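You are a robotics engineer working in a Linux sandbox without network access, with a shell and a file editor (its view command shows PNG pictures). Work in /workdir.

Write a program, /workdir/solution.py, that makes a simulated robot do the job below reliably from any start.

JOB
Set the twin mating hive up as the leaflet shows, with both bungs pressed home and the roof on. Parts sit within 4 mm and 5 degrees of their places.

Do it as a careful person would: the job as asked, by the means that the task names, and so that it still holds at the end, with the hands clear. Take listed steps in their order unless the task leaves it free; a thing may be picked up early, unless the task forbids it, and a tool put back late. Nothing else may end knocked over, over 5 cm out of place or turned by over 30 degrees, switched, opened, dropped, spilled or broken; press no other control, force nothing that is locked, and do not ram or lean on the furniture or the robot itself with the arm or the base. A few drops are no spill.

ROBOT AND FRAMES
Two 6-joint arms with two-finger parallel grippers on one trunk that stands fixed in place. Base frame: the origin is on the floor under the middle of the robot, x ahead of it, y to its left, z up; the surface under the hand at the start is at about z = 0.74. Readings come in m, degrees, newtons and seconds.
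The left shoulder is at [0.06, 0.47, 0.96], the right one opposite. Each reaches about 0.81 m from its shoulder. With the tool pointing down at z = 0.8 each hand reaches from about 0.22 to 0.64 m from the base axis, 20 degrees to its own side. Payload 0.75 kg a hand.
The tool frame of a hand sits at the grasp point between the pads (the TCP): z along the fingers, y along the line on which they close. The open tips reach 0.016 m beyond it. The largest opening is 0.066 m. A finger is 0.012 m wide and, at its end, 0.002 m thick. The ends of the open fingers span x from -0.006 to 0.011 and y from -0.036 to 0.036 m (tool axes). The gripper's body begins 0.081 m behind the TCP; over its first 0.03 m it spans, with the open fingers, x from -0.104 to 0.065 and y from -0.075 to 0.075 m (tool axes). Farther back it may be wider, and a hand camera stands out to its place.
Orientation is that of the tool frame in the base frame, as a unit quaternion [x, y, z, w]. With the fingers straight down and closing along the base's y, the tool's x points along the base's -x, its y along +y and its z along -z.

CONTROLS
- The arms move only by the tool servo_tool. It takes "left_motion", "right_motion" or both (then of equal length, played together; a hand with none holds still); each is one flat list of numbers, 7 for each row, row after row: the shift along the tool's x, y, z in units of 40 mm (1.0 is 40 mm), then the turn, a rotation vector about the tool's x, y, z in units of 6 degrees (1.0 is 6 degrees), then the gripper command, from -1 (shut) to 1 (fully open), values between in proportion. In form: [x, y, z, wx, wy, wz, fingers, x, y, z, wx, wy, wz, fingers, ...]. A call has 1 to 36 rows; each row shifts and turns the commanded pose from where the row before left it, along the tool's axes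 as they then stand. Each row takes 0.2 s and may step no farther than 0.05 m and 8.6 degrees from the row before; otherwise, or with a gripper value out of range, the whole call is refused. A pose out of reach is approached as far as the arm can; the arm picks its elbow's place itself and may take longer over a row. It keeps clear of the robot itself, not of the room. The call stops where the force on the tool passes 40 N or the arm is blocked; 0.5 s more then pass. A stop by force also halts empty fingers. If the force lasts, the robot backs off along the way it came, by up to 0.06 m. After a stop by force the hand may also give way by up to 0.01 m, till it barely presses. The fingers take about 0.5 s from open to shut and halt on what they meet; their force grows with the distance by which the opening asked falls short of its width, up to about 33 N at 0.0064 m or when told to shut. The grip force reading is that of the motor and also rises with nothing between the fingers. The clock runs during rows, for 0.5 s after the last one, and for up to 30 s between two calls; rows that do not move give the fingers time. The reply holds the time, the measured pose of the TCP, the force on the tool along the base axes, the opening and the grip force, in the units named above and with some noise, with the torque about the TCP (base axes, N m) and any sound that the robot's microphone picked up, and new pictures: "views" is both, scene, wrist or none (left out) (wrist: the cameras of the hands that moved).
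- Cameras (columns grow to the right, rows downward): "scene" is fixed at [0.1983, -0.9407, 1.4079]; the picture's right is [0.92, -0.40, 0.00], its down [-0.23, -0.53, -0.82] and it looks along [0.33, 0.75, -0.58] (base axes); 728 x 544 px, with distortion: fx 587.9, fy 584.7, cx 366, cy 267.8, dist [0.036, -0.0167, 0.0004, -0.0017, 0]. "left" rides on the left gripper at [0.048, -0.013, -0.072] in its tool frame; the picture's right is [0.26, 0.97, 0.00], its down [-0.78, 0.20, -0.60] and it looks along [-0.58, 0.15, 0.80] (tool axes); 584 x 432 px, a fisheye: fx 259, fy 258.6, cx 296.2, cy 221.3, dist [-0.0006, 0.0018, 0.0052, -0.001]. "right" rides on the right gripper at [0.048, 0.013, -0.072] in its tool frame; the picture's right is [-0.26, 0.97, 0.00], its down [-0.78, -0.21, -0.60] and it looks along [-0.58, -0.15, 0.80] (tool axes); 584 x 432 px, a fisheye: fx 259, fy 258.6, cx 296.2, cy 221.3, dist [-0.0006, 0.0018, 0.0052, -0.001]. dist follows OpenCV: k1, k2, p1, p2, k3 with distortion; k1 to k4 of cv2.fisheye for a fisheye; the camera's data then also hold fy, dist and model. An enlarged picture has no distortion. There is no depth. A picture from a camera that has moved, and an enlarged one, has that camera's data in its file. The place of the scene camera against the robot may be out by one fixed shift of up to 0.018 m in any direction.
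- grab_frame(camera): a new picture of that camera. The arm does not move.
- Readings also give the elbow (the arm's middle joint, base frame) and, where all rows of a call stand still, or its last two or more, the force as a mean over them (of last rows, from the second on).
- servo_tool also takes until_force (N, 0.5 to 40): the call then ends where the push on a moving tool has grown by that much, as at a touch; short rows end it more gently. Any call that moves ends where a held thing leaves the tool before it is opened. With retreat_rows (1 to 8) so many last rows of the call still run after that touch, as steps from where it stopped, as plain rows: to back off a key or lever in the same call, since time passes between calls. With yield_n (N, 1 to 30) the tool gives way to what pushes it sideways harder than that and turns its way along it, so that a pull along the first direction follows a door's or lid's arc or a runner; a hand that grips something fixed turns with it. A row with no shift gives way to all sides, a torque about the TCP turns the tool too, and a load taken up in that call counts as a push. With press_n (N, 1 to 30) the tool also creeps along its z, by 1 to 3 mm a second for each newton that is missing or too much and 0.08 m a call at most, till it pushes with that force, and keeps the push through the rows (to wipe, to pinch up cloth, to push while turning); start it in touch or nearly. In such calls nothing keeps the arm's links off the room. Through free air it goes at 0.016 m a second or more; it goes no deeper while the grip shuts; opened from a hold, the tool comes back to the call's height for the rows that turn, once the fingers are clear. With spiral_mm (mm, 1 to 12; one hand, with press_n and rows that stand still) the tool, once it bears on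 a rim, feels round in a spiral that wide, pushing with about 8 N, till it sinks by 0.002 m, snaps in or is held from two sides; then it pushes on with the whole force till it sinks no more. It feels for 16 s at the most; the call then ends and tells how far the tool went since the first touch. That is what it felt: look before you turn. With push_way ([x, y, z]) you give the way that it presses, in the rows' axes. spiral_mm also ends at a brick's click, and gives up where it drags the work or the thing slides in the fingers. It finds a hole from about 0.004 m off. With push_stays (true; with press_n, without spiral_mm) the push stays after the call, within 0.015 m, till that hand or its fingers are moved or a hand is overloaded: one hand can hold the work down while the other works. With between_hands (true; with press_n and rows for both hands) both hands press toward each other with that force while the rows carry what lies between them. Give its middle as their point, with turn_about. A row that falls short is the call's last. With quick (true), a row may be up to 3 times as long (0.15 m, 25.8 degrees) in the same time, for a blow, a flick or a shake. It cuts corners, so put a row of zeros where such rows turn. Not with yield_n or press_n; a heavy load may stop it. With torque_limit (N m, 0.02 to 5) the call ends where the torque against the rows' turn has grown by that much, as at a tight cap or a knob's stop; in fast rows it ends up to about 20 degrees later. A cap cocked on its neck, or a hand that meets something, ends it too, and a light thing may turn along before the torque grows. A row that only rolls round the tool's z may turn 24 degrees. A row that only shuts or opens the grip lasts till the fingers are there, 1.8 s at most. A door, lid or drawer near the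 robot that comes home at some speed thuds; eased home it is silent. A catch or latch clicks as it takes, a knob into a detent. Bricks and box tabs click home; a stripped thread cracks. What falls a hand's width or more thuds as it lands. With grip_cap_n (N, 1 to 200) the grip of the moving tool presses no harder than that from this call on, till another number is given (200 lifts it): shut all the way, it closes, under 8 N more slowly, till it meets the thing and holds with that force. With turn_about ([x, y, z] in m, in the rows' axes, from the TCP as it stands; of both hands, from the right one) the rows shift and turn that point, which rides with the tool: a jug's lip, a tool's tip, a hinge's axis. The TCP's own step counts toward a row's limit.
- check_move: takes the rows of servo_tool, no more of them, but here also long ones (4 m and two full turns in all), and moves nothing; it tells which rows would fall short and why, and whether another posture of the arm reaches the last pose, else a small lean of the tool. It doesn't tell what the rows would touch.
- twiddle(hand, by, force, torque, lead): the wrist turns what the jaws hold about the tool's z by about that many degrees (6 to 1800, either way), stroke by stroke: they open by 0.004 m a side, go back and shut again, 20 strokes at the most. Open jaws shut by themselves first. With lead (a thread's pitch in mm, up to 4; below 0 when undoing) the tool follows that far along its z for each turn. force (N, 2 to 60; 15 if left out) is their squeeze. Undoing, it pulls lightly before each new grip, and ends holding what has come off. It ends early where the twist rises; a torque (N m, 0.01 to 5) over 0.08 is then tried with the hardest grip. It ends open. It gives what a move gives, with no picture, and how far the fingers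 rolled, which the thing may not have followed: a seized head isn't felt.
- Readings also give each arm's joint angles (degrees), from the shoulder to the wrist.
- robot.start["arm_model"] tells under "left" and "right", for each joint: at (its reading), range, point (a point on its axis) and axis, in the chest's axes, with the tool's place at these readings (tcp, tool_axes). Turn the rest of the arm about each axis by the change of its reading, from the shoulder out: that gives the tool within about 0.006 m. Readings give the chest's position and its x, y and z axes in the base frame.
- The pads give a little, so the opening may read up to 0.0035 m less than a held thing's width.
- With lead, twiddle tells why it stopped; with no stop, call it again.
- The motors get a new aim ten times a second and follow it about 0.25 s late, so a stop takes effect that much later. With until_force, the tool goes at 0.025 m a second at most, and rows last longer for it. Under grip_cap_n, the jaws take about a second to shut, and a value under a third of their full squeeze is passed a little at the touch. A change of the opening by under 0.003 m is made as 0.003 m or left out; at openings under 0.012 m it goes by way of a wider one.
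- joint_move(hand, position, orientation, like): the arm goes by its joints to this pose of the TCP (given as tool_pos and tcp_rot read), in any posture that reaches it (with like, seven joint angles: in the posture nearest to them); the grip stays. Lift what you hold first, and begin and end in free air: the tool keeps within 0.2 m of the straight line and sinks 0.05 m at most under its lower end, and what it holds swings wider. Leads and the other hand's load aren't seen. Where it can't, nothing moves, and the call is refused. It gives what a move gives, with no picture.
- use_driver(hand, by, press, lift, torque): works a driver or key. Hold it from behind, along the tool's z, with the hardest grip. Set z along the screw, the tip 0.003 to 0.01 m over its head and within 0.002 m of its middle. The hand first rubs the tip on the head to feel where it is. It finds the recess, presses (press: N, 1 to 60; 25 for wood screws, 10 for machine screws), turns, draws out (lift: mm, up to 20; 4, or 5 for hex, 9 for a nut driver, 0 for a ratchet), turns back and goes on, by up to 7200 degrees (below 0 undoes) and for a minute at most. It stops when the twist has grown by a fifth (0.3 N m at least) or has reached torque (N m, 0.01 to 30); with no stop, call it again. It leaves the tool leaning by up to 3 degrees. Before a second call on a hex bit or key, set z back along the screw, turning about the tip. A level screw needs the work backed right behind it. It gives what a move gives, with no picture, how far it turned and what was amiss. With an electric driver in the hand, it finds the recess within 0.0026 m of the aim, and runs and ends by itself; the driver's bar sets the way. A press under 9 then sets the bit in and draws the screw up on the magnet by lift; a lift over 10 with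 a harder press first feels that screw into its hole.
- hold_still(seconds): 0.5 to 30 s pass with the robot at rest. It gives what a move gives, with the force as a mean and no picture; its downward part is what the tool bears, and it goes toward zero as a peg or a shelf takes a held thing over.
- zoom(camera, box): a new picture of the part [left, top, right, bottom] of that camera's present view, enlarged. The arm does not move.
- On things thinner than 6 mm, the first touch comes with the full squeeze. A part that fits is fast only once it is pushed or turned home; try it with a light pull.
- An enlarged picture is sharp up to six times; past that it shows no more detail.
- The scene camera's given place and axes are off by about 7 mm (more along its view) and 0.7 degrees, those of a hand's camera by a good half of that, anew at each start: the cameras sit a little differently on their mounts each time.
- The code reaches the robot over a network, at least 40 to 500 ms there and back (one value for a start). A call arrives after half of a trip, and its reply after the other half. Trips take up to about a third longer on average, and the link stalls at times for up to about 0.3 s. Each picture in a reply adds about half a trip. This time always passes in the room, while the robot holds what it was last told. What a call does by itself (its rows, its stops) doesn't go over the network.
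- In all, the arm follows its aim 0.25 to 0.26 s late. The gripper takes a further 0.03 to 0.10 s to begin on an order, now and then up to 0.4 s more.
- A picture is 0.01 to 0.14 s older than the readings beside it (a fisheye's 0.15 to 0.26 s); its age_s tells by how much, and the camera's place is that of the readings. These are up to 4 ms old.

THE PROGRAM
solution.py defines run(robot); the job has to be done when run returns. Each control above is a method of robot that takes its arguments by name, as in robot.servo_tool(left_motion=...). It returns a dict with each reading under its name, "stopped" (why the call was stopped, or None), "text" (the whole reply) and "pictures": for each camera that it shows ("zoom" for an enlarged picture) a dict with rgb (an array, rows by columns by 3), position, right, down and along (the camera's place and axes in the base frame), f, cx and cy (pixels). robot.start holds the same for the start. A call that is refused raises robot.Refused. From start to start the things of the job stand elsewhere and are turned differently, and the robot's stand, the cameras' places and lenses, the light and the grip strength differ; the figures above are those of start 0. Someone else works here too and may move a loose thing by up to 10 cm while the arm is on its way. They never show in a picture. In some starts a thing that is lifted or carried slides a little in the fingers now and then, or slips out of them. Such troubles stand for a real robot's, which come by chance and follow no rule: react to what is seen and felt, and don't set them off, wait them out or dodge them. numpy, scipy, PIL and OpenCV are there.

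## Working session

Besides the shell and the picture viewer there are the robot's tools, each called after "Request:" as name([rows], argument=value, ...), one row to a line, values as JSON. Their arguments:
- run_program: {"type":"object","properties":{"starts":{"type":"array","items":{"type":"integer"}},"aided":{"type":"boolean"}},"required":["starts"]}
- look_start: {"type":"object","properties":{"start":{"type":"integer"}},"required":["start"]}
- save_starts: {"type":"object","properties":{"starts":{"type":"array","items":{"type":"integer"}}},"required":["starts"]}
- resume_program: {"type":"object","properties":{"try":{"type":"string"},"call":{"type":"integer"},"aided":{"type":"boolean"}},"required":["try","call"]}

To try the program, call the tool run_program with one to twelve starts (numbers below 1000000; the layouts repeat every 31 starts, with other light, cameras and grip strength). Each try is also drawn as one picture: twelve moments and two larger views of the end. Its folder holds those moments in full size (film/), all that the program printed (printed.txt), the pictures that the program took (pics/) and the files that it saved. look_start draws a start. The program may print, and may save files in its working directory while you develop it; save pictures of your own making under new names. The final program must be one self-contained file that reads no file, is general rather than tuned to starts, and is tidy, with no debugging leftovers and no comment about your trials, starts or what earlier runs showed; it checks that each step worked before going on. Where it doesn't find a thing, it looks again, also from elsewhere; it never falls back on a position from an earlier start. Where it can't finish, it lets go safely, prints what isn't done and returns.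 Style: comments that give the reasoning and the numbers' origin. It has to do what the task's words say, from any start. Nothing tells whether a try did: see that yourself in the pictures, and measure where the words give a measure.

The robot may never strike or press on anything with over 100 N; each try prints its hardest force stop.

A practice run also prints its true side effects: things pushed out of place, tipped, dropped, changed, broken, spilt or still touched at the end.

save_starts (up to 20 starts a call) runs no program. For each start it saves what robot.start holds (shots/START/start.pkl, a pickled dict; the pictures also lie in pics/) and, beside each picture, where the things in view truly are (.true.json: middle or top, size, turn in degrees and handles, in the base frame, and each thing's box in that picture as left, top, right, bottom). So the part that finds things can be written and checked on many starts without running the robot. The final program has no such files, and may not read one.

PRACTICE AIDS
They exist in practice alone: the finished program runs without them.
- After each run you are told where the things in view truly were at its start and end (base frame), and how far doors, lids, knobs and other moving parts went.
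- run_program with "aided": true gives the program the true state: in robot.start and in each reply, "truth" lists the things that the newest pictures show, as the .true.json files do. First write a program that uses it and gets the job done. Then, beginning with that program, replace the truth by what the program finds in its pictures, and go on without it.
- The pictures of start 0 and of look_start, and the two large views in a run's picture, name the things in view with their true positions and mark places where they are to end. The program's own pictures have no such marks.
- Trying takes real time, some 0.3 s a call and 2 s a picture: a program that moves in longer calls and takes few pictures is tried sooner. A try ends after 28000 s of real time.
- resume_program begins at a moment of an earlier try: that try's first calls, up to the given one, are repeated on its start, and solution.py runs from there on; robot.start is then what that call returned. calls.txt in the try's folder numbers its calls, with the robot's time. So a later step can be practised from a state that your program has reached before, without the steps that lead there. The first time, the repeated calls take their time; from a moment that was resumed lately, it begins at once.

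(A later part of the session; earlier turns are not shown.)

```bash
cd /workdir && ls && wc -l src/*.py dev/*.py && cat build.py && cat solution.py
```

```text
build.py
dev
dump.py
mont.py
pics
runs
shots
solution.py
src
start0
v
    11 src/00_head.py
    95 src/10_geometry.py
   203 src/20_shapes.py
   105 src/30_arms.py
   115 src/35_grips.py
    84 src/40_belief.py
   231 src/50_vision.py
   153 src/60_world.py
   161 src/62_search.py
   118 src/64_looking.py
   234 src/70_motion.py
   158 src/80_handling.py
   150 src/85_fitting.py
    11 dev/cz.py
   137 dev/dims.py
     8 dev/f1.py
    23 dev/f2.py
     6 dev/f3.py
    60 dev/fing.py
    33 dev/fw.py
   139 dev/hooks.py
    16 dev/j1.py
     9 dev/j2.py
    11 dev/j3.py
    17 dev/j4.py
    72 dev/kin0.py
    18 dev/m1.py
    18 dev/m2.py
    24 dev/ov.py
    42 dev/planes.py
    17 dev/rect.py
    28 dev/replay.py
    10 dev/rp.py
    22 dev/run_parts.py
  1818 dev/sol.py
    15 dev/t1.py
    28 dev/t10.py
     9 dev/t11.py
    17 dev/t12.py
     7 dev/t13.py
    10 dev/t2.py
    37 dev/t3.py
    26 dev/t4.py
     5 dev/t5.py
    11 dev/t6.py
    21 dev/t7.py
    20 dev/t8.py
     7 dev/t9.py
    12 dev/util.py
    71 dev/vt.py
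  4653 total
import glob,sys
src=''.join(open(f).read() for f in sorted(glob.glob('/workdir/src/*.py')))
open('/workdir/dev/sol.py','w').write(src)
if len(sys.argv)>1 and sys.argv[1]=='final': open('/workdir/solution.py','w').write(src)
import os;os.environ['OMP_NUM_THREADS']='1'
import sys;sys.path.insert(0,'/workdir/dev')
from sol import *
from hooks import *
def run(robot):
    install();install2();install3();main(Recorder(robot))
def main(robot):
    w=Fitter(robot);t=time.time()
    w.survey()
    log('missing',[n for n in INVENTORY if n not in w.nodes],time.time()-t)
    checkpoint(w,'surveyed')
    for kind in ('slide',):
        seats=list(SEATS[kind])
        for name in [n for n in w.things if kind_of(n)==kind]:
            checkpoint(w,name)
            try:
                S=w.bring(name,seats)
                seats=[X for X in seats if np.linalg.norm(X[:3,3]-S[:3,3])>.001]
                log('DONE',name,seat_off(w,name),time.time()-t)
            except Trouble as e:
                log('TROUBLE',e)
                if any(a.load for a in w.arms.values()):return
```

```bash
cd /workdir && cat src/00_head.py src/10_geometry.py src/20_shapes.py
```

```text
"""Sets up the twin mating hive as its leaflet shows."""

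import collections
import functools
import itertools

import cv2
import numpy as np
from scipy.spatial import ConvexHull
from scipy.spatial.distance import cdist
from scipy.spatial.transform import Rotation


# ---------------------------------------------------------------------------------------------
# Rigid motions.  A pose is a 4 x 4 matrix; a small motion is (shift, rotation vector).
# ---------------------------------------------------------------------------------------------

MM = 0.001
DEG = np.pi / 180
UP = np.array([0.0, 0.0, 1.0])


def unit(v):
    v = np.asarray(v, float)
    return v / np.maximum(np.linalg.norm(v, axis=-1, keepdims=True), 1e-12)


def pose(R=None, p=None):
    """A pose, or a stack of poses, from rotations and places."""
    R = np.eye(3) if R is None else np.asarray(R, float)
    p = np.zeros(3) if p is None else np.asarray(p, float)
    M = np.zeros(np.broadcast_shapes(R.shape[:-2], p.shape[:-1]) + (4, 4))
    M[..., :3, :3], M[..., :3, 3], M[..., 3, 3] = R, p, 1
    return M


def turn(axis, angle):
    """Rotation(s) about the x (0), y (1) or z (2) axis."""
    c, s = np.cos(angle), np.sin(angle)
    R = np.zeros(np.shape(angle) + (3, 3))
    i, j = (axis + 1) % 3, (axis + 2) % 3
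    R[..., axis, axis], R[..., i, i], R[..., j, j], R[..., i, j], R[..., j, i] = 1, c, c, -s, s
    return R


def shift(x=0.0, y=0.0, z=0.0):
    return pose(p=(x, y, z))


def standing(x, y, z, yaw):
    """The pose of an upright thing."""
    return pose(turn(2, yaw), np.stack(np.broadcast_arrays(x, y, z), -1))


HALF_TURN = standing(0, 0, 0, np.pi)


def yaw_of(M):
    return np.arctan2(M[..., 1, 0], M[..., 0, 0])


def wrap(angle):
    return (angle + np.pi) % (2 * np.pi) - np.pi


def inverse(M):
    R = np.swapaxes(M[..., :3, :3], -1, -2)
    return pose(R, -(R @ M[..., :3, 3:])[..., 0])


def apply(M, points):
    return points @ np.swapaxes(M[..., :3, :3], -1, -2) + M[..., None, :3, 3].reshape(
        M.shape[:-2] + (1,) * (np.ndim(points) > 1) + (3,))


def motion(d):
    """The pose that a shift and a rotation vector describe."""
    d = np.asarray(d, float)
    return pose(Rotation.from_rotvec(d[..., 3:]).as_matrix(), d[..., :3])


def difference(A, B):
    """The motion, in A's own axes, that takes A to B."""
    D = inverse(A) @ B
    return np.concatenate([D[..., :3, 3], Rotation.from_matrix(D[..., :3, :3]).as_rotvec()], -1)


def gap(A, B):
    """Distance and angle between two poses."""
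    d = difference(A, B)
    return np.linalg.norm(d[..., :3], axis=-1), np.linalg.norm(d[..., 3:], axis=-1)


def blend(A, B, fractions):
    """Poses on the straight way from A to B."""
    return A @ motion(np.outer(fractions, difference(A, B)))


def skew(v):
    return np.cross(np.eye(3), v)


def adjoint(M):
    """Turns a small motion in M's own axes into the same motion in the base frame."""
    R = M[:3, :3]
    return np.block([[R, skew(M[:3, 3]) @ R], [np.zeros((3, 3)), R]])


# ---------------------------------------------------------------------------------------------
# The things' shapes, as unions of convex pieces.  All sizes are in mm; they were measured by
# fitting the pieces' edges to enlarged pictures taken from several sides.
# ---------------------------------------------------------------------------------------------

TABLE_Z = 0.74
# The bench's edges shift against the robot by some centimetres; it surely covers this much.
SURE_BENCH = np.array([[0.26, -0.6], [0.92, 0.52]])
BENCH, GREEN, WOOD, BROWN, CORK, WAX, WHITE, YELLOW, SLATE, METAL, DARK, OTHER, BLUE = range(13)


def block(x0, x1, y0, y1, z0, z1, paint, bevel=(0, 0)):
    """A box; bevel takes so much off its top at x0 and at x1, and twice as much off its sides."""
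    side = [(x0, z0), (x1, z0), (x0, z1 - 2 * bevel[0]), (x0 + bevel[0], z1),
            (x1, z1 - 2 * bevel[1]), (x1 - bevel[1], z1)]
    return prism(side, y0, y1, paint)


def prism(outline, y0, y1, paint):
    """A convex outline in x and z, drawn out along y."""
    return [(np.array([(x, y, z) for x, z in outline for y in (y0, y1)], float), paint)]


def drum(rings, paint, sides=24):
    """A round piece from its (radius, height) rings."""
    angles = np.arange(sides) * 2 * np.pi / sides
    return [(np.array([(r * np.cos(a), r * np.sin(a), z) for r, z in rings for a in angles]), paint)]


def mirrored(pieces, axes):
    """The pieces together with their mirror images along the named axes."""
    for axis in axes:
        flip = np.where(np.arange(3) == "xyz".index(axis), -1, 1)
        pieces = pieces + [(corners * flip, paint) for corners, paint in pieces]
    return pieces


def shifted(pieces, x=0, y=0, z=0):
    return [(corners + [x, y, z], paint) for corners, paint in pieces]


class Shape:
    """Convex pieces, prepared for ray casting, for edge matching and for distance queries."""

    def __init__(self, pieces, solid=None, edges=None):
        planes, owner, paints, spans = [], [], [], []
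        for index, (corners, paint) in enumerate(pieces):
            hull = ConvexHull(corners)
            faces = hull.equations[np.unique(hull.equations.round(4) + 0.0, axis=0, return_index=True)[1]]
            corners = corners[hull.vertices]
            on = abs(corners @ faces[:, :3].T + faces[:, 3]) < 1e-3
            # Two corners that share two faces span an edge.
            spans += [sorted((tuple(corners[i]), tuple(corners[j])))
                      for i, j in zip(*np.nonzero(np.triu(on.astype(int) @ on.T >= 2, 1)))]
            planes.append(faces)
            owner += [index] * len(faces)
            paints += [paint] * len(faces)
        planes = np.vstack(planes)
        self.normals, self.offsets = planes[:, :3], -planes[:, 3] * MM
        self.owner, self.paints = np.array(owner), np.array(paints)
        self.starts = np.flatnonzero(np.diff(self.owner, prepend=-1))

        # Every edge gets a point each millimetre; those buried between pieces can never be seen.
        points, tangents = [np.zeros((0, 3))], [np.zeros((0, 3))]
        for a, b in np.array(spans if edges is None else edges):
            count = max(1, round(np.linalg.norm(b - a)))
            points.append(a + np.outer((np.arange(count) + 0.5) / count, b - a))
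            tangents.append(np.tile(unit(b - a), (count, 1)))
        points, tangents = np.vstack(points), np.vstack(tangents)
        across = unit(np.cross(tangents, [0.48, 0.6, 0.64]))
        ring = [np.cos(a) * across + np.sin(a) * np.cross(tangents, across) for a in np.arange(8) * np.pi / 4]
        exposed = ~np.all([self.contains((points + 0.2 * d) * MM) for d in ring], axis=0)
        keep = np.sort(np.unique(points[exposed].round(1), axis=0, return_index=True)[1])
        self.points, self.tangents = points[exposed][keep] * MM, tangents[exposed][keep]
        # Golden-ratio ranks: the points below any rank lie evenly along every edge.
        self.ranks = np.arange(len(keep)) * 0.6180339887 % 1

        # Probes, some 20 mm apart along the edges, stand for the thing where it may bump into others.
        probes = [np.linspace(a, b, 2 + int(np.linalg.norm(b - a) / 20)) for a, b in np.array(spans)]
        self.probes = np.unique(np.vstack(probes).round(1), axis=0) * MM

        # Samples lie inside the pieces, the more in one the larger it is.
        rng, sizes = np.random.default_rng(0), np.array([ConvexHull(corners).area for corners, _ in pieces])
        self.samples = np.array([rng.dirichlet(np.full(len(pieces[i][0]), 2 / len(pieces[i][0]))) @ pieces[i][0] * MM
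                                 for i in rng.choice(len(pieces), 80, p=sizes / sizes.sum())])

        self.pieces = pieces
        every = np.vstack([corners for corners, _ in pieces]) * MM
        hull = ConvexHull(every)
        self.hull = every[hull.vertices]
        # The ways in which it may lie: one for each facet of its hull, likelier the larger the facet.
        a, b, c = np.swapaxes(every[hull.simplices], 0, 1)
        self.rest_odds = np.linalg.norm(np.cross(b - a, c - a), axis=1) / (2 * hull.area)
        level = unit(b - a)
        self.rests = np.stack([level, np.cross(level, hull.equations[:, :3]), -hull.equations[:, :3]], 1)
        self.low, self.high = every.min(0), every.max(0)
        self.centre, self.radius = (self.low + self.high) / 2, np.linalg.norm(self.high - self.low) / 2
        self.corners = np.array(list(itertools.product(*zip(self.low, self.high))))
        solid = [corners * MM for corners, _ in solid or pieces]
        self.box_middles = np.array([(c.max(0) + c.min(0)) / 2 for c in solid], np.float32)
        self.box_halves = np.array([(c.max(0) - c.min(0)) / 2 for c in solid], np.float32)

    def contains(self, points):
        outside = points @ self.normals.T - self.offsets
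        return (np.maximum.reduceat(outside, self.starts, axis=1) < 0).any(1)

    def cast(self, origin, rays):
        """Inverse distance (0 for a miss) and face of the first hit of rays from one origin.

        The inverse distance to a plane is linear in the ray, so one product gives them all: a
        ray is inside a piece behind its last front plane and before its first back plane.
        """
        room = self.offsets - self.normals @ origin
        room[abs(room) < 1e-9] = 1e-9
        front = room < 0
        seen = np.add.reduceat(front, self.starts)[self.owner] > 0
        slopes = (self.normals / room[:, None]).astype(np.float32)
        rays = rays.astype(np.float32).T
        faces, backs = np.flatnonzero(front), np.flatnonzero(~front & seen)
        if not len(faces):
            return np.zeros(rays.shape[1]), np.zeros(rays.shape[1], int)
        first = np.flatnonzero(np.diff(self.owner[faces], prepend=-1))
        back_first = np.flatnonzero(np.diff(self.owner[backs], prepend=-1))
        entries, exits = slopes[faces] @ rays, slopes[backs] @ rays
        best, face = np.zeros(rays.shape[1], np.float32), np.zeros(rays.shape[1], int)
        for a, b, c, d in zip(first, [*first[1:], len(faces)], back_first, [*back_first[1:], len(backs)]):
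            enter = entries[a:b].min(0)
            hit = np.flatnonzero((enter > best) & (enter > exits[c:d].max(0)))
            best[hit], face[hit] = enter[hit], faces[a + entries[a:b, hit].argmin(0)]
        return best, face

    def distance(self, points):
        """Distance of points from the thing's solid boxes; negative inside."""
        best = np.full(len(points), np.inf, np.float32)
        points = np.ascontiguousarray(points.T, np.float32)
        for middle, half in zip(self.box_middles, self.box_halves):
            beyond = abs(points - middle[:, None]) - half[:, None]
            outside = np.sqrt((np.maximum(beyond, 0) ** 2).sum(0))
            np.minimum(best, outside + np.minimum(beyond.max(0), 0), out=best)
        return best


# The hive's frame: x along its length, the front with the entrances towards -y, z = 0 below.
FRAME_SLOTS, FEEDER_SLOTS = (-59, -24, 24, 59), (-95.5, 95.5)
ENTRANCES, COVER_PLACES = (-60, 60), (-62.5, 62.5)
FLOOR, LEDGE, RIM = 10, 102, 115
# Things that come on a stand are looked for together with it.
GROUPS = {"full rack": [("rack", (0, 0, 0))] + [("frame", (0, y, 14)) for y in (-72, -24, 24, 72)],
          "standing divider": [("divider stand", (0, 0, 0)), ("divider", (0, 0, 8))]}


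def make_shapes():
    runner = block(21, 26, -76, -72, FLOOR, 42, METAL) + block(16, 26, -78.5, -76, FLOOR, 42, METAL)
    liner = (block(3.5, 134, 60, 67, FLOOR, LEDGE, WOOD) + block(111.5, 134, 60, 67, LEDGE, RIM, WOOD, (2, 0))
             + sum((block(a, b, 60, 67, LEDGE, RIM, WOOD, (2, 2))
                    for a, b in ((3.5, 12), (36, 47), (71, 79.5))), []))
    floor = block(-134, 134, -92, 72, 0, FLOOR, GREEN)
    ends = mirrored(block(122, 134, -60, 60, FLOOR, RIM, GREEN) + block(134, 149, -60, 60, 86, 100, GREEN), "x")
    hive = Shape(
        floor + ends + mirrored(liner, "xy") + mirrored(shifted(mirrored(runner, "x"), ENTRANCES[1]), "x")
        + mirrored(block(-134, 134, 67, 72, FLOOR, RIM, GREEN) + block(-3.5, 3.5, 64, 67, FLOOR, RIM, WOOD), "y"),
        floor + ends + mirrored(block(-134, 134, 60, 72, FLOOR, RIM, GREEN), "y")
        + mirrored(shifted(mirrored(block(16, 26, -78.5, -72, FLOOR, 42, METAL), "x"), ENTRANCES[1]), "x"))

    top_bar = block(-66, 66, -11, 11, 83, 90, WOOD)
    frame = Shape(top_bar + block(-46, 46, -7, 7, 0, 6, WOOD) + block(-46, 46, -0.8, 0.8, 6, 83, WAX)
                  + mirrored(block(46, 52, -9, 9, 0, 83, WOOD), "x"))

    lugs = mirrored(block(52, 66, -15, 15, 73, 80, WHITE), "x")
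    feeder = Shape(lugs + block(-52, 52, -16, 16, 0, 2.5, WHITE) + mirrored(block(-52, 52, 13.5, 16, 2.5, 80, WHITE), "y")
                   + mirrored(block(49.5, 52, -13.5, 13.5, 2.5, 80, WHITE), "x"),
                   lugs + block(-52, 52, -16, 16, 0, 80, WHITE))

    # The slide's back lies in y = 0; its tab stands out towards -y.
    tab = block(-6, 6, -23.3, -3, 37, 55, YELLOW)
    slide = Shape(tab + block(-20, 20, -3, 0, 26, 55, YELLOW)
                  + mirrored(prism([(13, 0), (18, 0), (20, 2), (20, 26), (13, 26)], -3, 0, YELLOW), "x")
                  + sum((block(-13, 13, -3, 0, z, z + 3.1, YELLOW) for z in (4.3, 11.55, 18.8)), []),
                  tab + block(-20, 20, -3, 0, 0, 55, YELLOW))

    board = block(-61.2, 61.2, -70.5, 70.5, 4.5, 10, WOOD) + mirrored(
        block(40, 52, -50, 50, 10, 23.5, WOOD) + block(48.5, 56.5, -58, 58, 0, 4.5, WOOD), "x")
    shapes = {
        "hive": hive, "frame": frame, "feeder": feeder, "slide": slide,
        "divider": Shape(block(-63.5, 63.5, -3, 3, 0, 104, BROWN)),
        "cover": Shape(board + drum([(12.5, 9.9), (12.5, 10.05)], BROWN), board),
        "bung": Shape(drum([(11.5, 0), (12, 6)], CORK) + drum([(17.5, 6), (17.5, 19)], CORK)),
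        "roof": Shape(block(-145, 145, -83, 83, 0, 46, GREEN) + block(-145, 145, -83, 83, 46, 47, SLATE)
                      + block(-60, 60, -10, 10, 47, 69, WOOD)),
        "rack": Shape(block(-69, 69, -98, 98, 0, 8, BROWN) + mirrored(block(56, 68, 74, 90, 8, 84, BROWN), "xy")
                      + mirrored(block(56, 68, -90, 90, 84, 97, BROWN), "x")),
        "divider stand": Shape(block(-50, 50, -12, 12, 0, 8, BROWN) + mirrored(block(-35, 35, 3.5, 11.5, 8, 28.5, BROWN), "y")),
        "slide stand": Shape(block(-41, 41, -39, 39, 0, 8, BROWN) + mirrored(
            block(19, 28, -22, 22, 8, 28.5, BROWN) + block(32.5, 41, -22, 22, 8, 28.5, BROWN), "x")),
        "leaflet": Shape(prism([(0, 2), (150, 266), (153, 264), (4, 2)], -203, 203, WHITE) + block(0, 195, -203, 203, 0, 2, WHITE),
                         sum((block(15 * i, 195, -203, 203, 0, 26.6 * (i + 1), WHITE) for i in range(10)), [])),
        "flask": Shape(drum([(38, 0), (38, 190), (32, 204)], BLUE) + drum([(33, 204), (33, 258)], DARK)),
    }
    for whole, parts in GROUPS.items():
        shapes[whole] = Shape(sum((shifted(shapes[kind].pieces, *place) for kind, place in parts), []))
    return shapes
```

```bash
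cd /workdir && cat src/30_arms.py src/35_grips.py
```

```text
# ---------------------------------------------------------------------------------------------
# The arms.  Lengths and ranges are those of robot.start["arm_model"]; the six angles here are
# waist, shoulder, elbow, forearm roll, wrist bend and wrist roll, with the same signs on both
# sides.  The hand's sizes come from its description and from its outline in the pictures.
# ---------------------------------------------------------------------------------------------

HANDS = ("left", "right")
SIDE = {"left": -1, "right": 1}
OTHER_HAND = {"left": "right", "right": "left"}
UPPER_ARM, FOREARM, HAND_LENGTH = np.array([0.05955, 0, 0.3]), 0.3, 0.1997
JOINT_AXES = (2, 1, 1, 2, 1, 2)
# The elbow stays clear of the stretched arm and the wrist clear of the straight one: at both the
# robot cannot follow small steps.
LOWEST, HIGHEST = np.radians([-150, -95, 30, -165, 10, -168]), np.radians([150, 66, 165, 165, 120, 168])
FULL_OPENING = 0.066
PINCH = np.array([4.6, 0, 12.0]) * MM       # the middle of the fingertips' pads, in the tool frame


def shoulder(hand):
    return np.array([0.06, -0.47 * SIDE[hand], 0.96])


def links(angles, hand):
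    """The frames behind each of the six joints and, last, the tool's."""
    angles = np.asarray(angles, float)
    steps = (shoulder(hand), np.zeros(3), UPPER_ARM, FOREARM * UP, np.zeros(3), np.zeros(3))
    frames, M = [], np.eye(4)
    for joint, step in enumerate(steps):
        M = M @ pose(turn(JOINT_AXES[joint], angles[..., joint]), step)
        frames.append(M)
    return frames + [M @ shift(z=HAND_LENGTH)]


def forward(angles, hand):
    return links(angles, hand)[-1]


def solve(tool, hand):
    """Joint angles for tool poses: elbow up, wrist bent downwards.  Too far a pose gives a straight arm."""
    wrist = tool[..., :3, 3] - tool[..., :3, 2] * HAND_LENGTH - shoulder(hand)
    upper, crook = np.linalg.norm(UPPER_ARM), np.arctan2(UPPER_ARM[0], UPPER_ARM[2])
    bend = np.arccos(np.clip(((wrist ** 2).sum(-1) - upper ** 2 - FOREARM ** 2) / (2 * upper * FOREARM), -1, 1))
    waist = np.arctan2(wrist[..., 1], wrist[..., 0])
    lean = (np.arctan2(np.hypot(wrist[..., 0], wrist[..., 1]), wrist[..., 2])
            - np.arctan2(FOREARM * np.sin(bend), upper + FOREARM * np.cos(bend)) - crook)
    W = np.swapaxes(turn(2, waist) @ turn(1, lean + bend + crook), -1, -2) @ tool[..., :3, :3]
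    return np.stack([waist, lean, bend + crook, np.arctan2(W[..., 1, 2], W[..., 0, 2]),
                     np.arccos(np.clip(W[..., 2, 2], -1, 1)), np.arctan2(W[..., 2, 1], -W[..., 2, 0])], -1)


def jacobian(angles, hand):
    """The tool's small motion, in its own axes, for a small turn of each joint."""
    frames = links(angles, hand)
    back = inverse(frames[-1])
    return np.stack([adjoint(back @ M)[:, 3 + axis] for M, axis in zip(frames, JOINT_AXES)], 1)


def make_robot_shapes():
    """A finger has y = 0 at its pad and grows outwards.  Only its three measured outlines are matched."""
    a, b, c, e = np.array([(9.69, 0.25, 15.52), (-0.37, -0.11, 14.68), (-19.62, 5.12, -40), (15.5, 14.61, -15)])
    blade = [(np.array([a, b, c, e, (9, 2, 14), (-0.4, 2, 14), (-19.6, 25, -40), (17, 6, -40), (17, 25, -40)]), DARK)]
    knuckle = block(-20, 19, 6, 36, -75, -24, DARK)
    steps = block(-3, 11, 0, 5, 7, 15.5, DARK) + block(-7, 13, 0, 9, -3, 7, DARK) + block(-14, 17, 0, 18, -24, -3, DARK)
    shapes = {}
    for side in (-1, 1):
        flip = np.array([1, side, 1])
        outlines = [(p * flip, (p + (q - p) * share) * flip) for p, q, share in ((a, b, 1), (b, c, 0.7), (a, e, 0.8))]
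        shapes[side] = Shape(*([(corners * flip, paint) for corners, paint in part + knuckle] for part in (blade, steps)),
                             edges=outlines)
    shapes["palm"] = Shape(block(-35, 35, -77, 77, -105, -75, DARK) + block(-106, -30, -25, 25, -140, -81, DARK)
                           + block(-38, 38, -38, 38, -235, -105, DARK), edges=[])
    shapes["camera"] = Shape(prism([(40, -70), (56, -66), (68, -82), (60, -100), (35, -100)], -28, 28, DARK), edges=[])
    shapes["forearm"] = Shape(block(-28, 28, -40, 40, -320, 10, DARK), edges=[])
    shapes["upper arm"] = Shape(block(-28, 28, -45, 45, 0, 325, DARK) + block(28, 80, -45, 45, 270, 325, DARK)
                                + block(-60, 60, -65, 65, -60, 50, DARK), edges=[])
    return shapes


def strain(angles):
    """How awkward postures are: 0 well inside the joints' ranges, some units near their ends, infinite beyond."""
    room = np.minimum(angles - LOWEST, HIGHEST - angles)
    cost = (np.maximum(1 - room / (18 * DEG), 0) ** 2).sum(-1) * 3
    # The wrist keeps off the arm's own pedestal.
    reach = (UPPER_ARM[0] * np.cos(angles[..., 1]) + UPPER_ARM[2] * np.sin(angles[..., 1])
             + FOREARM * np.sin(angles[..., 1] + angles[..., 2]))
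    return np.where((room > 0).all(-1) & (reach > 0.17), cost, np.inf)


FAR = 0.03      # clearance beyond this is not told apart


def clearance(frames, probes, obstacles, floor=TABLE_Z):
    """For each of a stack of poses: how far the probes stay from the bench and from the obstacles.

    Each probe has x, y, z and a margin of its own.
    """
    points = apply(frames, probes[:, :3]).astype(np.float32)
    room = np.minimum(points[..., 2] - floor, FAR)
    for shape, M in obstacles:
        local = (points - M[:3, 3].astype(np.float32)) @ M[:3, :3].astype(np.float32)
        near = ((local > shape.low - FAR) & (local < shape.high + FAR)).all(-1)
        room[near] = np.minimum(room[near], shape.distance(local[near]))
    return (room - probes[:, 3]).min(-1)


# ---------------------------------------------------------------------------------------------
# The ways to hold each thing, and the places where the things belong.
# ---------------------------------------------------------------------------------------------

def hand_probes(parts, opening):
    """Points on the hand with their margins, which grow away from the fingertips: its turn is less sure than their place."""
    points = np.vstack([parts[side].probes + [0, side * opening / 2, 0] for side in (-1, 1)]
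                       + [parts["palm"].probes, parts["camera"].probes])
    return np.c_[points, 0.03 * np.linalg.norm(points - PINCH, axis=1)]


def row_of(xs, ys, zs):
    return list(itertools.product(xs, ys, zs))


def both_signs(*values):
    return sorted({sign * value for value in values for sign in (-1, 1)})


X_AXIS, Y_AXIS, Z_AXIS = np.eye(3)
# For each kind: pinch points, closing axis and width (mm), and whether the hold is fit for setting
# the thing in its place.  The other holds serve to pick it up and hand it over.
PINCHES = {
    "divider": [(row_of(both_signs(0, 18, 36), [0], [96]), Y_AXIS, 6, True),
                (row_of(both_signs(52), [0], [45, 75]) + row_of(both_signs(0, 36), [0], [10]), Y_AXIS, 6, False)],
    "feeder": [(row_of(both_signs(0, 15, 30, 40), [0], [75.5]), Y_AXIS, 32, True),
               (row_of(both_signs(42), [0], [20, 45]), Y_AXIS, 32, False),
               (row_of(both_signs(60), both_signs(8), [76.5]), Z_AXIS, 7, False)],
    "frame": [(row_of(both_signs(0, 14, 28, 38), [0], [86.5]), Y_AXIS, 22, True),
              (row_of(both_signs(49), [0], [20, 55]), Y_AXIS, 18, False),
              (row_of(both_signs(59), both_signs(5), [86.5]) + row_of([0], both_signs(7.5), [86.5]), Z_AXIS, 7, False)],
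    "slide": [([(0, -14, 47)], X_AXIS, 12, True),
              (row_of([0], [-1.5], [14, 30, 46]), X_AXIS, 40, False),
              (row_of(both_signs(15), [-1.5], [31, 46]), Y_AXIS, 3, False),
              ([(0, -16, 46)], Z_AXIS, 18, False)],
    "cover": [(row_of(both_signs(46), both_signs(0, 20, 38), [17.5]), X_AXIS, 12, True)],
    "bung": [([(0, 0, 13.5)], turn(2, angle * DEG) @ X_AXIS, 35, True) for angle in range(0, 180, 15)],
    "roof": [(row_of(both_signs(0, 15), [0], [57]), Y_AXIS, 20, True)],
    "hive": [(row_of(both_signs(20, 55, 90), both_signs(66), [92]), Y_AXIS, 12, True),
             (row_of(both_signs(128), both_signs(0, 35), [105]), X_AXIS, 12, True)],
}


# The hand as balls: centre, radius, and whether the ball goes along with a finger.
HAND_BALLS = np.array([(x * MM, side * y * MM, z * MM, radius * MM, on_finger) for x, y, z, radius, on_finger in (
    (4, 6, 8, 8, 1), (1, 12, -12, 14, 1), (0, 24, -48, 25, 1), (0, 45, -92, 38, 0), (-70, 0, -110, 38, 0),
    (52, 0, -83, 32, 0), (0, 0, -150, 45, 0)) for side in ((-1, 1) if y else (1,))])


class Grips:
    """All holds of one kind of thing, as tool poses in the thing's frame."""

    def __init__(self, kind, shape, parts):
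        tools, widths, fit = [], [], []
        for pinches, axis, width, for_setting in PINCHES[kind]:
            down = -Z_AXIS if axis[2] == 0 else X_AXIS
            frames = [np.array([np.cross(y, down), y, down]).T @ turn(1, np.arange(0, 360, 7.5) * DEG) for y in (axis, -axis)]
            found = (pose(np.vstack(frames), np.array(pinches)[:, None] * MM) @ pose(p=-PINCH)).reshape(-1, 4, 4)
            # The open hand must get there without touching the thing itself.
            probes = hand_probes(parts, (width + 5) * MM)
            found = found[np.minimum(*(clearance(found @ shift(z=-back), probes, [(shape, np.eye(4))], -np.inf)
                                       for back in (0, 0.02))) > 0]
            tools += list(found)
            widths += [width * MM] * len(found)
            fit += [for_setting] * len(found)
        self.tools, self.widths, self.fit = np.array(tools), np.array(widths), np.array(fit)
        # A thing turns in the fingers the more easily the farther to one side its weight hangs.
        self.costs = np.linalg.norm((apply(self.tools, PINCH) - shape.centre)[:, :2], axis=1) / 0.04

    def beside(self, tools, widths):
        """For other holds of the same thing: the room between a hand there and one at each of these holds."""
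        def balls(tools, widths):
            centres = HAND_BALLS[:, :3] + np.sign(HAND_BALLS[:, :3] * Y_AXIS) * (HAND_BALLS[:, 4] * widths[:, None] / 2)[..., None]
            return np.swapaxes(centres @ np.swapaxes(tools[:, :3, :3], 1, 2) + tools[:, None, :3, 3], 0, 1).astype(np.float32)

        room = np.full((len(tools), len(self.tools)), FAR, np.float32)
        for (a, radius_a), (b, radius_b) in itertools.product(zip(balls(tools, widths), HAND_BALLS[:, 3]),
                                                              zip(balls(self.tools, self.widths), HAND_BALLS[:, 3])):
            np.minimum(room, cdist(a, b) - radius_a - radius_b, out=room)
        # The two arms come from opposite sides.
        return np.where(tools[:, :3, 2] @ self.tools[:, :3, 2].T < 0.2, room, -FAR)

    def passing_costs(self):
        return passing_cost(self.beside(self.tools, self.widths))


def passing_cost(room):
    return np.where(room > 6 * MM, 8 + ((FAR - room) / (10 * MM)) ** 2, np.inf)


def seat(x, y, z, yaw_deg):
    return standing(x * MM, y * MM, z * MM, yaw_deg * DEG)


# Each part's places in the hive's frame, in the leaflet's order.
SEATS = {
    "divider": [seat(0, 0, FLOOR, 90)],
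    "feeder": [seat(x, 0, LEDGE - 73, 90) for x in FEEDER_SLOTS],
    "frame": [seat(x, 0, LEDGE - 83, 90) for x in FRAME_SLOTS],
    "slide": [seat(x, -72.5, FLOOR, 0) for x in ENTRANCES],
    "cover": [seat(x, 0, RIM - 4.5, 0) for x in COVER_PLACES],
    "bung": [seat(x, 0, RIM - 0.5, 0) for x in COVER_PLACES],
    "roof": [seat(0, 0, 100, 0)],
}
# How far over its seat a part is clear of the hive.
HOVER = {"divider": 0.118, "feeder": 0.097, "frame": 0.107, "slide": 0.042, "cover": 0.03, "bung": 0.03, "roof": 0.05}


def likenesses(kind):
    """The turns after which a thing looks the same."""
    count = {"slide": 1, "hive": 1, "bung": 24}.get(kind, 2)
    return standing(0, 0, 0, np.arange(count) * 2 * np.pi / count)
```

```bash
cd /workdir && cat src/40_belief.py src/50_vision.py
```

```text
# ---------------------------------------------------------------------------------------------
# What is believed about the world: one Kalman filter over the cameras, the hands and the things.
# Every picture tells only where a thing lies as seen from a camera; the filter shares that out.
# ---------------------------------------------------------------------------------------------

def spread(shift_mm, turn_deg):
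    """A covariance from standard deviations, each one number or one for each axis."""
    return np.diag(np.r_[np.ones(3) * shift_mm * MM, np.ones(3) * turn_deg * DEG] ** 2)


class Node:
    """A pose relative to a parent node or to the base, or else a plain list of constants."""

    def __init__(self, parent, local, index, shape):
        self.parent, self.local, self.index, self.shape = parent, local, index, shape

    def correct(self, step):
        self.local = self.local @ motion(step) if self.local.ndim == 2 else self.local + step


class Belief:
    def __init__(self):
        self.nodes, self.cov = {}, np.zeros((0, 0))

    def add(self, name, parent, local, cov, shape=None):
        """Sets a node anew, forgetting all that tied it to the others."""
        if name in self.nodes:
            index = self.nodes[name].index
        else:
            index, self.cov = slice(len(self.cov), len(self.cov) + len(cov)), np.pad(self.cov, (0, len(cov)))
        self.nodes[name] = Node(parent, local, index, shape)
        self.cov[index], self.cov[:, index] = 0, 0
        self.cov[index, index] = cov

    def pose(self, name):
        if name is None:
            return np.eye(4)
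        node = self.nodes[name]
        return self.pose(node.parent) @ node.local

    def slope(self, name):
        """How the filter's errors move a node, as a small motion in the base frame."""
        if name is None:
            return np.zeros((6, len(self.cov)))
        node = self.nodes[name]
        J = self.slope(node.parent)
        J[:, node.index] = adjoint(self.pose(name))
        return J

    def relative(self, name, frame):
        """A node's pose in another's frame, and how the filter's errors move it in its own axes."""
        M = self.pose(name)
        return inverse(self.pose(frame)) @ M, adjoint(inverse(M)) @ (self.slope(name) - self.slope(frame))

    def doubt(self, name, frame):
        H = self.relative(name, frame)[1]
        return H @ self.cov @ H.T

    def update(self, H, surprise, noise):
        gain = np.linalg.solve(H @ self.cov @ H.T + noise, H @ self.cov).T
        rest = np.eye(len(self.cov)) - gain @ H
        self.cov = rest @ self.cov @ rest.T + gain @ noise @ gain.T
        step = gain @ surprise
        for node in self.nodes.values():
            node.correct(step[node.index])

    def loosen(self, name, cov):
        index = self.nodes[name].index
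        self.cov[index, index] += cov

    def attach(self, name, parent):
        """Hands a node over to another parent without moving it."""
        node = self.nodes[name]
        node.local, H = self.relative(name, parent)
        node.parent = parent
        self.carry(name, H)

    def carry(self, name, H):
        """The node's error becomes H times the filter's errors."""
        change = np.eye(len(self.cov))
        change[self.nodes[name].index] = H
        self.cov = change @ self.cov @ change.T


# ---------------------------------------------------------------------------------------------
# Seeing.  A thing's edges are drawn into the picture where they are expected; along a line across
# each of them the program looks for the change of colour that the shapes predict there.
# ---------------------------------------------------------------------------------------------

# Each paint's mean brightness, red against green and yellow against blue, all as logarithms and
# relative to the bench: a camera's colour cast drops out of such differences.
TINTS = np.array([
    (0.00, 0.00, 0.00), (0.08, -0.37, -0.15), (0.38, -0.17, 0.05), (-0.20, -0.11, 0.02), (0.06, -0.085, 0.09),
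    (-0.15, -0.14, 0.22), (0.30, -0.28, -0.19), (0.30, -0.13, 0.55), (0.25, -0.32, -0.26), (-0.05, -0.32, -0.15),
    (-0.40, -0.29, -0.23), (0.10, -0.29, -0.20), (-0.15, -0.60, -0.80)], np.float32)
TINT_AXES = np.array([(1 / 3, 1 / 3, 1 / 3), (1, -1, 0), (0.5, 0.5, -1)], np.float32)
NO_EDGE = np.log(0.1)       # one edge point in ten fails to show even where the pose is right


class Picture:
    """An enlarged picture, which is a pinhole view with its camera's own axes."""

    def __init__(self, data, camera):
        self.camera, self.f = camera, data["f"]
        self.middle = np.array([data["cx"], data["cy"]]) - 0.5
        self.rgb = cv2.GaussianBlur(data["rgb"].astype(np.float32), (0, 0), 0.7)
        self.size = np.array(self.rgb.shape[1::-1])

    def project(self, points):
        return self.middle + self.f * points[..., :2] / np.maximum(points[..., 2:], 1e-3)

    def rays(self, pixels):
        return np.concatenate([(pixels - self.middle) / self.f, np.ones_like(pixels[..., :1])], -1)

    def inside(self, pixels, margin=3):
        return ((pixels > margin) & (pixels < self.size - 1 - margin)).all(-1)

    def colours(self, pixels):
        return cv2.remap(self.rgb, pixels.astype(np.float32), None, cv2.INTER_LINEAR, borderMode=cv2.BORDER_REPLICATE)


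def tint(rgb):
    return np.log(rgb + 1) @ TINT_AXES.T


def bench_tint(picture, before):
    """The bench is the one big red surface: a mean shift from its last known tint finds it again."""
    tints = tint(picture.rgb[::6, ::6]).reshape(-1, 3)
    for window in (0.09, 0.06, 0.05):
        near = np.linalg.norm(tints[:, 1:] - before[1:], axis=1) < window
        if near.mean() > 0.04:
            before = np.median(tints[near], axis=0)
    return before


def paint_labels(rgb, bench):
    """Each pixel's likeliest paint.  Every paint is tried at several brightnesses, for a bright one clips."""
    paints = np.repeat([BENCH, GREEN, WOOD, BROWN, CORK, WAX, WHITE, YELLOW, SLATE, DARK, BLUE], 5)
    lights = np.tile([-0.5, -0.25, 0, 0.25, 0.5], len(paints) // 5)
    logs = np.linalg.solve(TINT_AXES, (bench + TINTS[paints] + np.outer(lights, [1, 0, 0])).T).T
    means = tint(np.minimum(np.exp(logs), 254)) - bench
    # The stronger a hue, the more it varies.
    weights = (np.array([0.13, 0.025, 0.02]) + abs(TINTS[paints] - TINTS[OTHER]) * [0, 0.06, 0.12]) ** -2
    terms = np.c_[weights, -2 * weights * means, (weights * means ** 2).sum(1) + (lights / 0.25) ** 2].astype(np.float32)
    labels = np.zeros(rgb.shape[:2], np.uint8)
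    for row, tints in enumerate(tint(rgb) - bench.astype(np.float32)):
        misfit = np.c_[tints ** 2, tints, np.ones(len(tints), np.float32)] @ terms.T
        labels[row] = np.where(misfit.min(1) < 25, paints[misfit.argmin(1)], OTHER)
    return labels


def trace(bodies, view, rays):
    """Depth, body (-1 for the bench), paint and normal where rays from a camera first hit."""
    near = np.maximum(rays @ view[2, :3] / (TABLE_Z - view[2, 3]), 1e-3)
    body, normal = np.full(len(rays), -1), np.tile(UP, (len(rays), 1))
    spots = view[:2, 3] + rays @ view[:2, :3].T / near[:, None]
    paint = np.where(((spots > SURE_BENCH[0]) & (spots < SURE_BENCH[1])).all(1), BENCH, OTHER)
    directions = unit(rays)
    for index, (shape, M) in enumerate(bodies):
        back = inverse(M) @ view
        centre = (shape.centre - back[:3, 3]) @ back[:3, :3]
        beyond = centre @ centre - shape.radius ** 2
        close = np.flatnonzero(directions @ centre > (np.sqrt(beyond) if beyond > 0 else -np.inf))
        if len(close):
            hit, face = shape.cast(back[:3, 3], rays[close] @ back[:3, :3].T)
            first = hit > near[close]
            close, face = close[first], face[first]
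            near[close], body[close], paint[close] = hit[first], index, shape.paints[face]
            normal[close] = shape.normals[face] @ M[:3, :3].T
    return 1 / near, body, paint, normal


def density(x, sigma):
    return np.exp(-0.5 * ((x / sigma) ** 2).sum(-1)) / np.prod(np.sqrt(2 * np.pi) * sigma, axis=-1)


class Outline:
    """The visible edge points of a shape that lies at `seen` in the camera's frame."""

    def __init__(self, picture, shape, seen, view, others, most=450):
        self.picture, self.seen = picture, seen
        points, tangents = apply(seen, shape.points), shape.tangents @ seen[:3, :3].T
        pixels = picture.project(points)
        along = picture.project(points + tangents * MM) - pixels
        # A point every three pixels is enough, and fewer where the thing fills the picture.
        rank = shape.ranks * 3 / np.clip(np.linalg.norm(along, axis=1), 1e-6, 3)
        keep = np.flatnonzero(picture.inside(pixels, 5) & (points[:, 2] > 0.015) & (rank < 1))
        keep = keep[np.argsort(rank[keep])[:5 * most]]
        bodies = [(shape, view @ seen)] + others
        across = unit(along[:, ::-1] * [-1, 1])
        depth = np.maximum(*(trace(bodies, view, picture.rays(pixels[keep] + side * 0.02 * across[keep]))[0]
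                             for side in (-1, 1)))
        keep = keep[depth > points[keep, 2] - 0.4 * MM][:2 * most]
        (depth_a, body_a, paint_a, normal_a), (depth_b, body_b, paint_b, normal_b) = (
            trace(bodies, view, picture.rays(pixels[keep] + side * 1.5 * across[keep])) for side in (-1, 1))
        own_depth, slack = points[keep, 2], 2 * MM + 8 * points[keep, 2] / picture.f
        shows = (paint_a != paint_b) | ((normal_a * normal_b).sum(1) < 0.8) | (abs(depth_a - depth_b) > slack)
        covered = ((body_a != 0) & (depth_a < own_depth - slack)) | ((body_b != 0) & (depth_b < own_depth - slack))
        good = np.flatnonzero(shows & ~covered)[:most]
        keep = keep[good]
        self.paints = np.stack([paint_a[good], paint_b[good]], 1)
        self.pixels, self.across, self.count = pixels[keep], across[keep], len(keep)
        self.pixel_size = points[keep, 2] / picture.f
        # How far each point moves across its edge for a small motion of the thing.
        pull = np.c_[self.across, -(self.across * picture.rays(self.pixels)[:, :2]).sum(1)] / self.pixel_size[:, None]
        pull = pull @ seen[:3, :3]
        self.points = shape.points[keep]
        self.slopes = np.c_[pull, np.cross(self.points, pull)]

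    def search(self, reach, kept=6):
        """Finds the likeliest edges on each line: their offsets, and the log odds that they are the thing's."""
        steps = np.arange(-reach - 3, reach + 4.0)
        line = self.pixels[:, None] + self.across[:, None] * steps[:, None]
        beside = 1.5 * self.across[:, None, ::-1] * [-1, 1]
        rgb = sum(self.picture.colours(line + side * beside) for side in (-1, 0, 1)) / 3
        strength = np.linalg.norm(rgb[:, 3:-1] - rgb[:, 1:-3], axis=2)
        before, at, after = strength[:, :-2], strength[:, 1:-1], strength[:, 2:]
        rows, columns = np.nonzero((at > before) & (at >= after) & (at > 2) & self.picture.inside(line[:, 3:-3]))
        before, at, after = before[rows, columns], at[rows, columns], after[rows, columns]
        change = tint(rgb[rows, columns + 5]) - tint(rgb[rows, columns + 1])
        expected = (TINTS[self.paints[:, 1]] - TINTS[self.paints[:, 0]])[rows]
        # Shading changes brightness much and hue little; so near an edge, blur leaves about 0.7 of a contrast.
        sigma = np.array([0.35, 0.018, 0.025]) + abs(expected) * [0, 0.25, 0.25] + abs(change[:, :1]) * [0.2, 0.04, 0.07]
        sigma[np.maximum(rgb[rows, columns + 5], rgb[rows, columns + 1]).max(1) > 240] += 0, 0.05, 0.07     # clipped
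        sigma[(self.paints == OTHER).any(1)[rows]] = 0.4, 0.2, 0.2
        clutter = 0.6 * density(change, np.array([0.04, 0.012, 0.016])) + 0.4 * density(change, np.array([0.35, 0.12, 0.12]))
        odds, offsets = np.full((2, self.count, 2 * reach + 1), NO_EDGE)
        odds[rows, columns] = np.minimum(np.log(0.1 + density(change - 0.7 * expected, sigma) / (clutter + 0.05)), 3)
        offsets[rows, columns] = columns - reach + 0.5 * (before - after) / (before - 2 * at + after)
        best = np.argsort(-odds, axis=1)[:, :kept]
        self.offsets, self.odds = np.take_along_axis(offsets, best, 1), np.take_along_axis(odds, best, 1)

    def nearest(self, moves, blur):
        """For points moved across their edges (lines by cases): each one's score and edge."""
        scores = self.odds[:, None] - 0.5 * ((self.offsets[:, None] - moves[..., None]) / blur) ** 2
        return np.maximum(scores.max(2), NO_EDGE), np.take_along_axis(self.offsets, scores.argmax(2), 1)

    def share(self):
        """The weight of one point: neighbours on an edge err together, so they count as fewer."""
        return min(0.25, 40 / self.count)

    def climb(self, root, start, tries, rng):
        """The best pose within a prior, from many first guesses at once.

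        Poses are in the prior's own units: root turns them into motions.  The outline was drawn at
        start.  Edges attract from far at first and from ever nearer later.
        """
        slopes = self.slopes @ root
        width = np.sqrt((slopes ** 2).sum(1).mean() + ((slopes @ start) ** 2).mean())
        reach = int(np.clip(3 * width + 2, 4, 130))
        self.search(reach, 4 + reach // 10)
        guesses = np.vstack([start, rng.normal(size=(tries, 6)) * 1.2])
        products = (slopes[:, :, None] * slopes[:, None]).reshape(-1, 36)
        lines, grid = np.arange(self.count)[:, None], np.arange(-reach, reach + 1.0)
        for blur in np.geomspace(max(width / 5, 1), max(width / 25, 0.6), 4):
            table, targets = self.nearest(np.tile(grid, (self.count, 1)), blur)
            for _ in range(3):
                cells = np.clip(np.rint(slopes @ (guesses - start).T).astype(int) + reach, 0, 2 * reach)
                scores = table[lines, cells]
                weights = (1 - np.exp(NO_EDGE - scores)).T * self.share() / blur ** 2
                total = self.share() * scores.sum(0) - 0.5 * (guesses ** 2).sum(1)
                pulls = (weights * (targets[lines, cells].T + slopes @ start)) @ slopes
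                guesses = np.linalg.solve((weights @ products).reshape(-1, 6, 6) + np.eye(6), pulls[..., None])[..., 0]
            guesses = guesses[np.argsort(-total)[:max(len(guesses) // 2, 1)]]
        return guesses[0], np.sqrt(((slopes @ (guesses[0] - start)) ** 2).mean())


class Match:
    """Where a thing is in a picture, given where it was expected (a pose and its covariance)."""

    def __init__(self, picture, shape, seen, cov, view, others, rng, rounds=4, tries=120):
        values, vectors = np.linalg.eigh(cov)
        root = vectors * np.sqrt(np.maximum(values, 1e-14))
        self.seen, self.count, self.support, self.score = seen, 0, 0.0, -np.inf
        self.picture, self.shape, self.view, self.others = picture, shape, view, others
        guess = np.zeros(6)
        for _ in range(rounds):
            outline = Outline(picture, shape, seen @ motion(root @ guess), view, others, 300)
            if outline.count < 12:
                return
            guess, moved = outline.climb(root, guess, tries, rng)
            if moved < 2:
                break
        outline = Outline(picture, shape, seen @ motion(root @ guess), view, others)
        if outline.count < 12:
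            return
        outline.search(5, 3)
        slopes, start = outline.slopes @ root, guess
        for blur in (1.0, 0.7, 0.5, 0.5, 0.4, 0.4):
            # The shapes are true to about 0.15 mm, which shows in the closest pictures.
            noise = np.hypot(blur, 0.15 * MM / outline.pixel_size)
            scores, targets = (a[:, 0] for a in outline.nearest((slopes @ (guess - start))[:, None], noise[:, None, None]))
            weights = (1 - np.exp(NO_EDGE - scores)) * outline.share() / noise ** 2
            guess = np.linalg.solve(slopes.T * weights @ slopes + np.eye(6), (weights * (targets + slopes @ start)) @ slopes)
        # A point supports the pose if its edge lies within what the picture and the shapes can tell.
        leeway = np.hypot(0.5, 0.4 * MM / outline.pixel_size)[:, None, None]
        scores = outline.nearest((slopes @ (guess - start))[:, None], leeway)[0][:, 0]
        self.outline, self.scores = outline, scores
        self.seen, self.count, self.support = outline.seen @ motion(root @ (guess - start)), outline.count, np.mean(scores > -0.5)
        self.score, self.surprise = scores.mean(), np.linalg.norm(guess)
        # What the edges alone say, without the expectation.
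        information = outline.slopes.T * weights @ outline.slopes + np.linalg.inv(spread(200, 200))
        self.noise = np.linalg.inv(information)
        self.measured = outline.seen, self.noise @ ((weights * targets) @ outline.slopes)

    def fill(self, colours, bench):
        """The share of the thing's visible face that shows one of its colours."""
        pixels = self.picture.project(apply(self.seen, self.shape.corners))
        low, high = np.clip([pixels.min(0), pixels.max(0)], 0, self.picture.size - 1)
        grid = np.stack(np.meshgrid(*np.linspace(low, high, 24).T), -1).reshape(-1, 2)
        bodies = [(self.shape, self.view @ self.seen)] + self.others
        grid = grid[trace(bodies, self.view, self.picture.rays(grid))[1] == 0]
        return np.isin(paint_labels(self.picture.colours(grid[None]), bench), colours).mean() if len(grid) else 0.0
```

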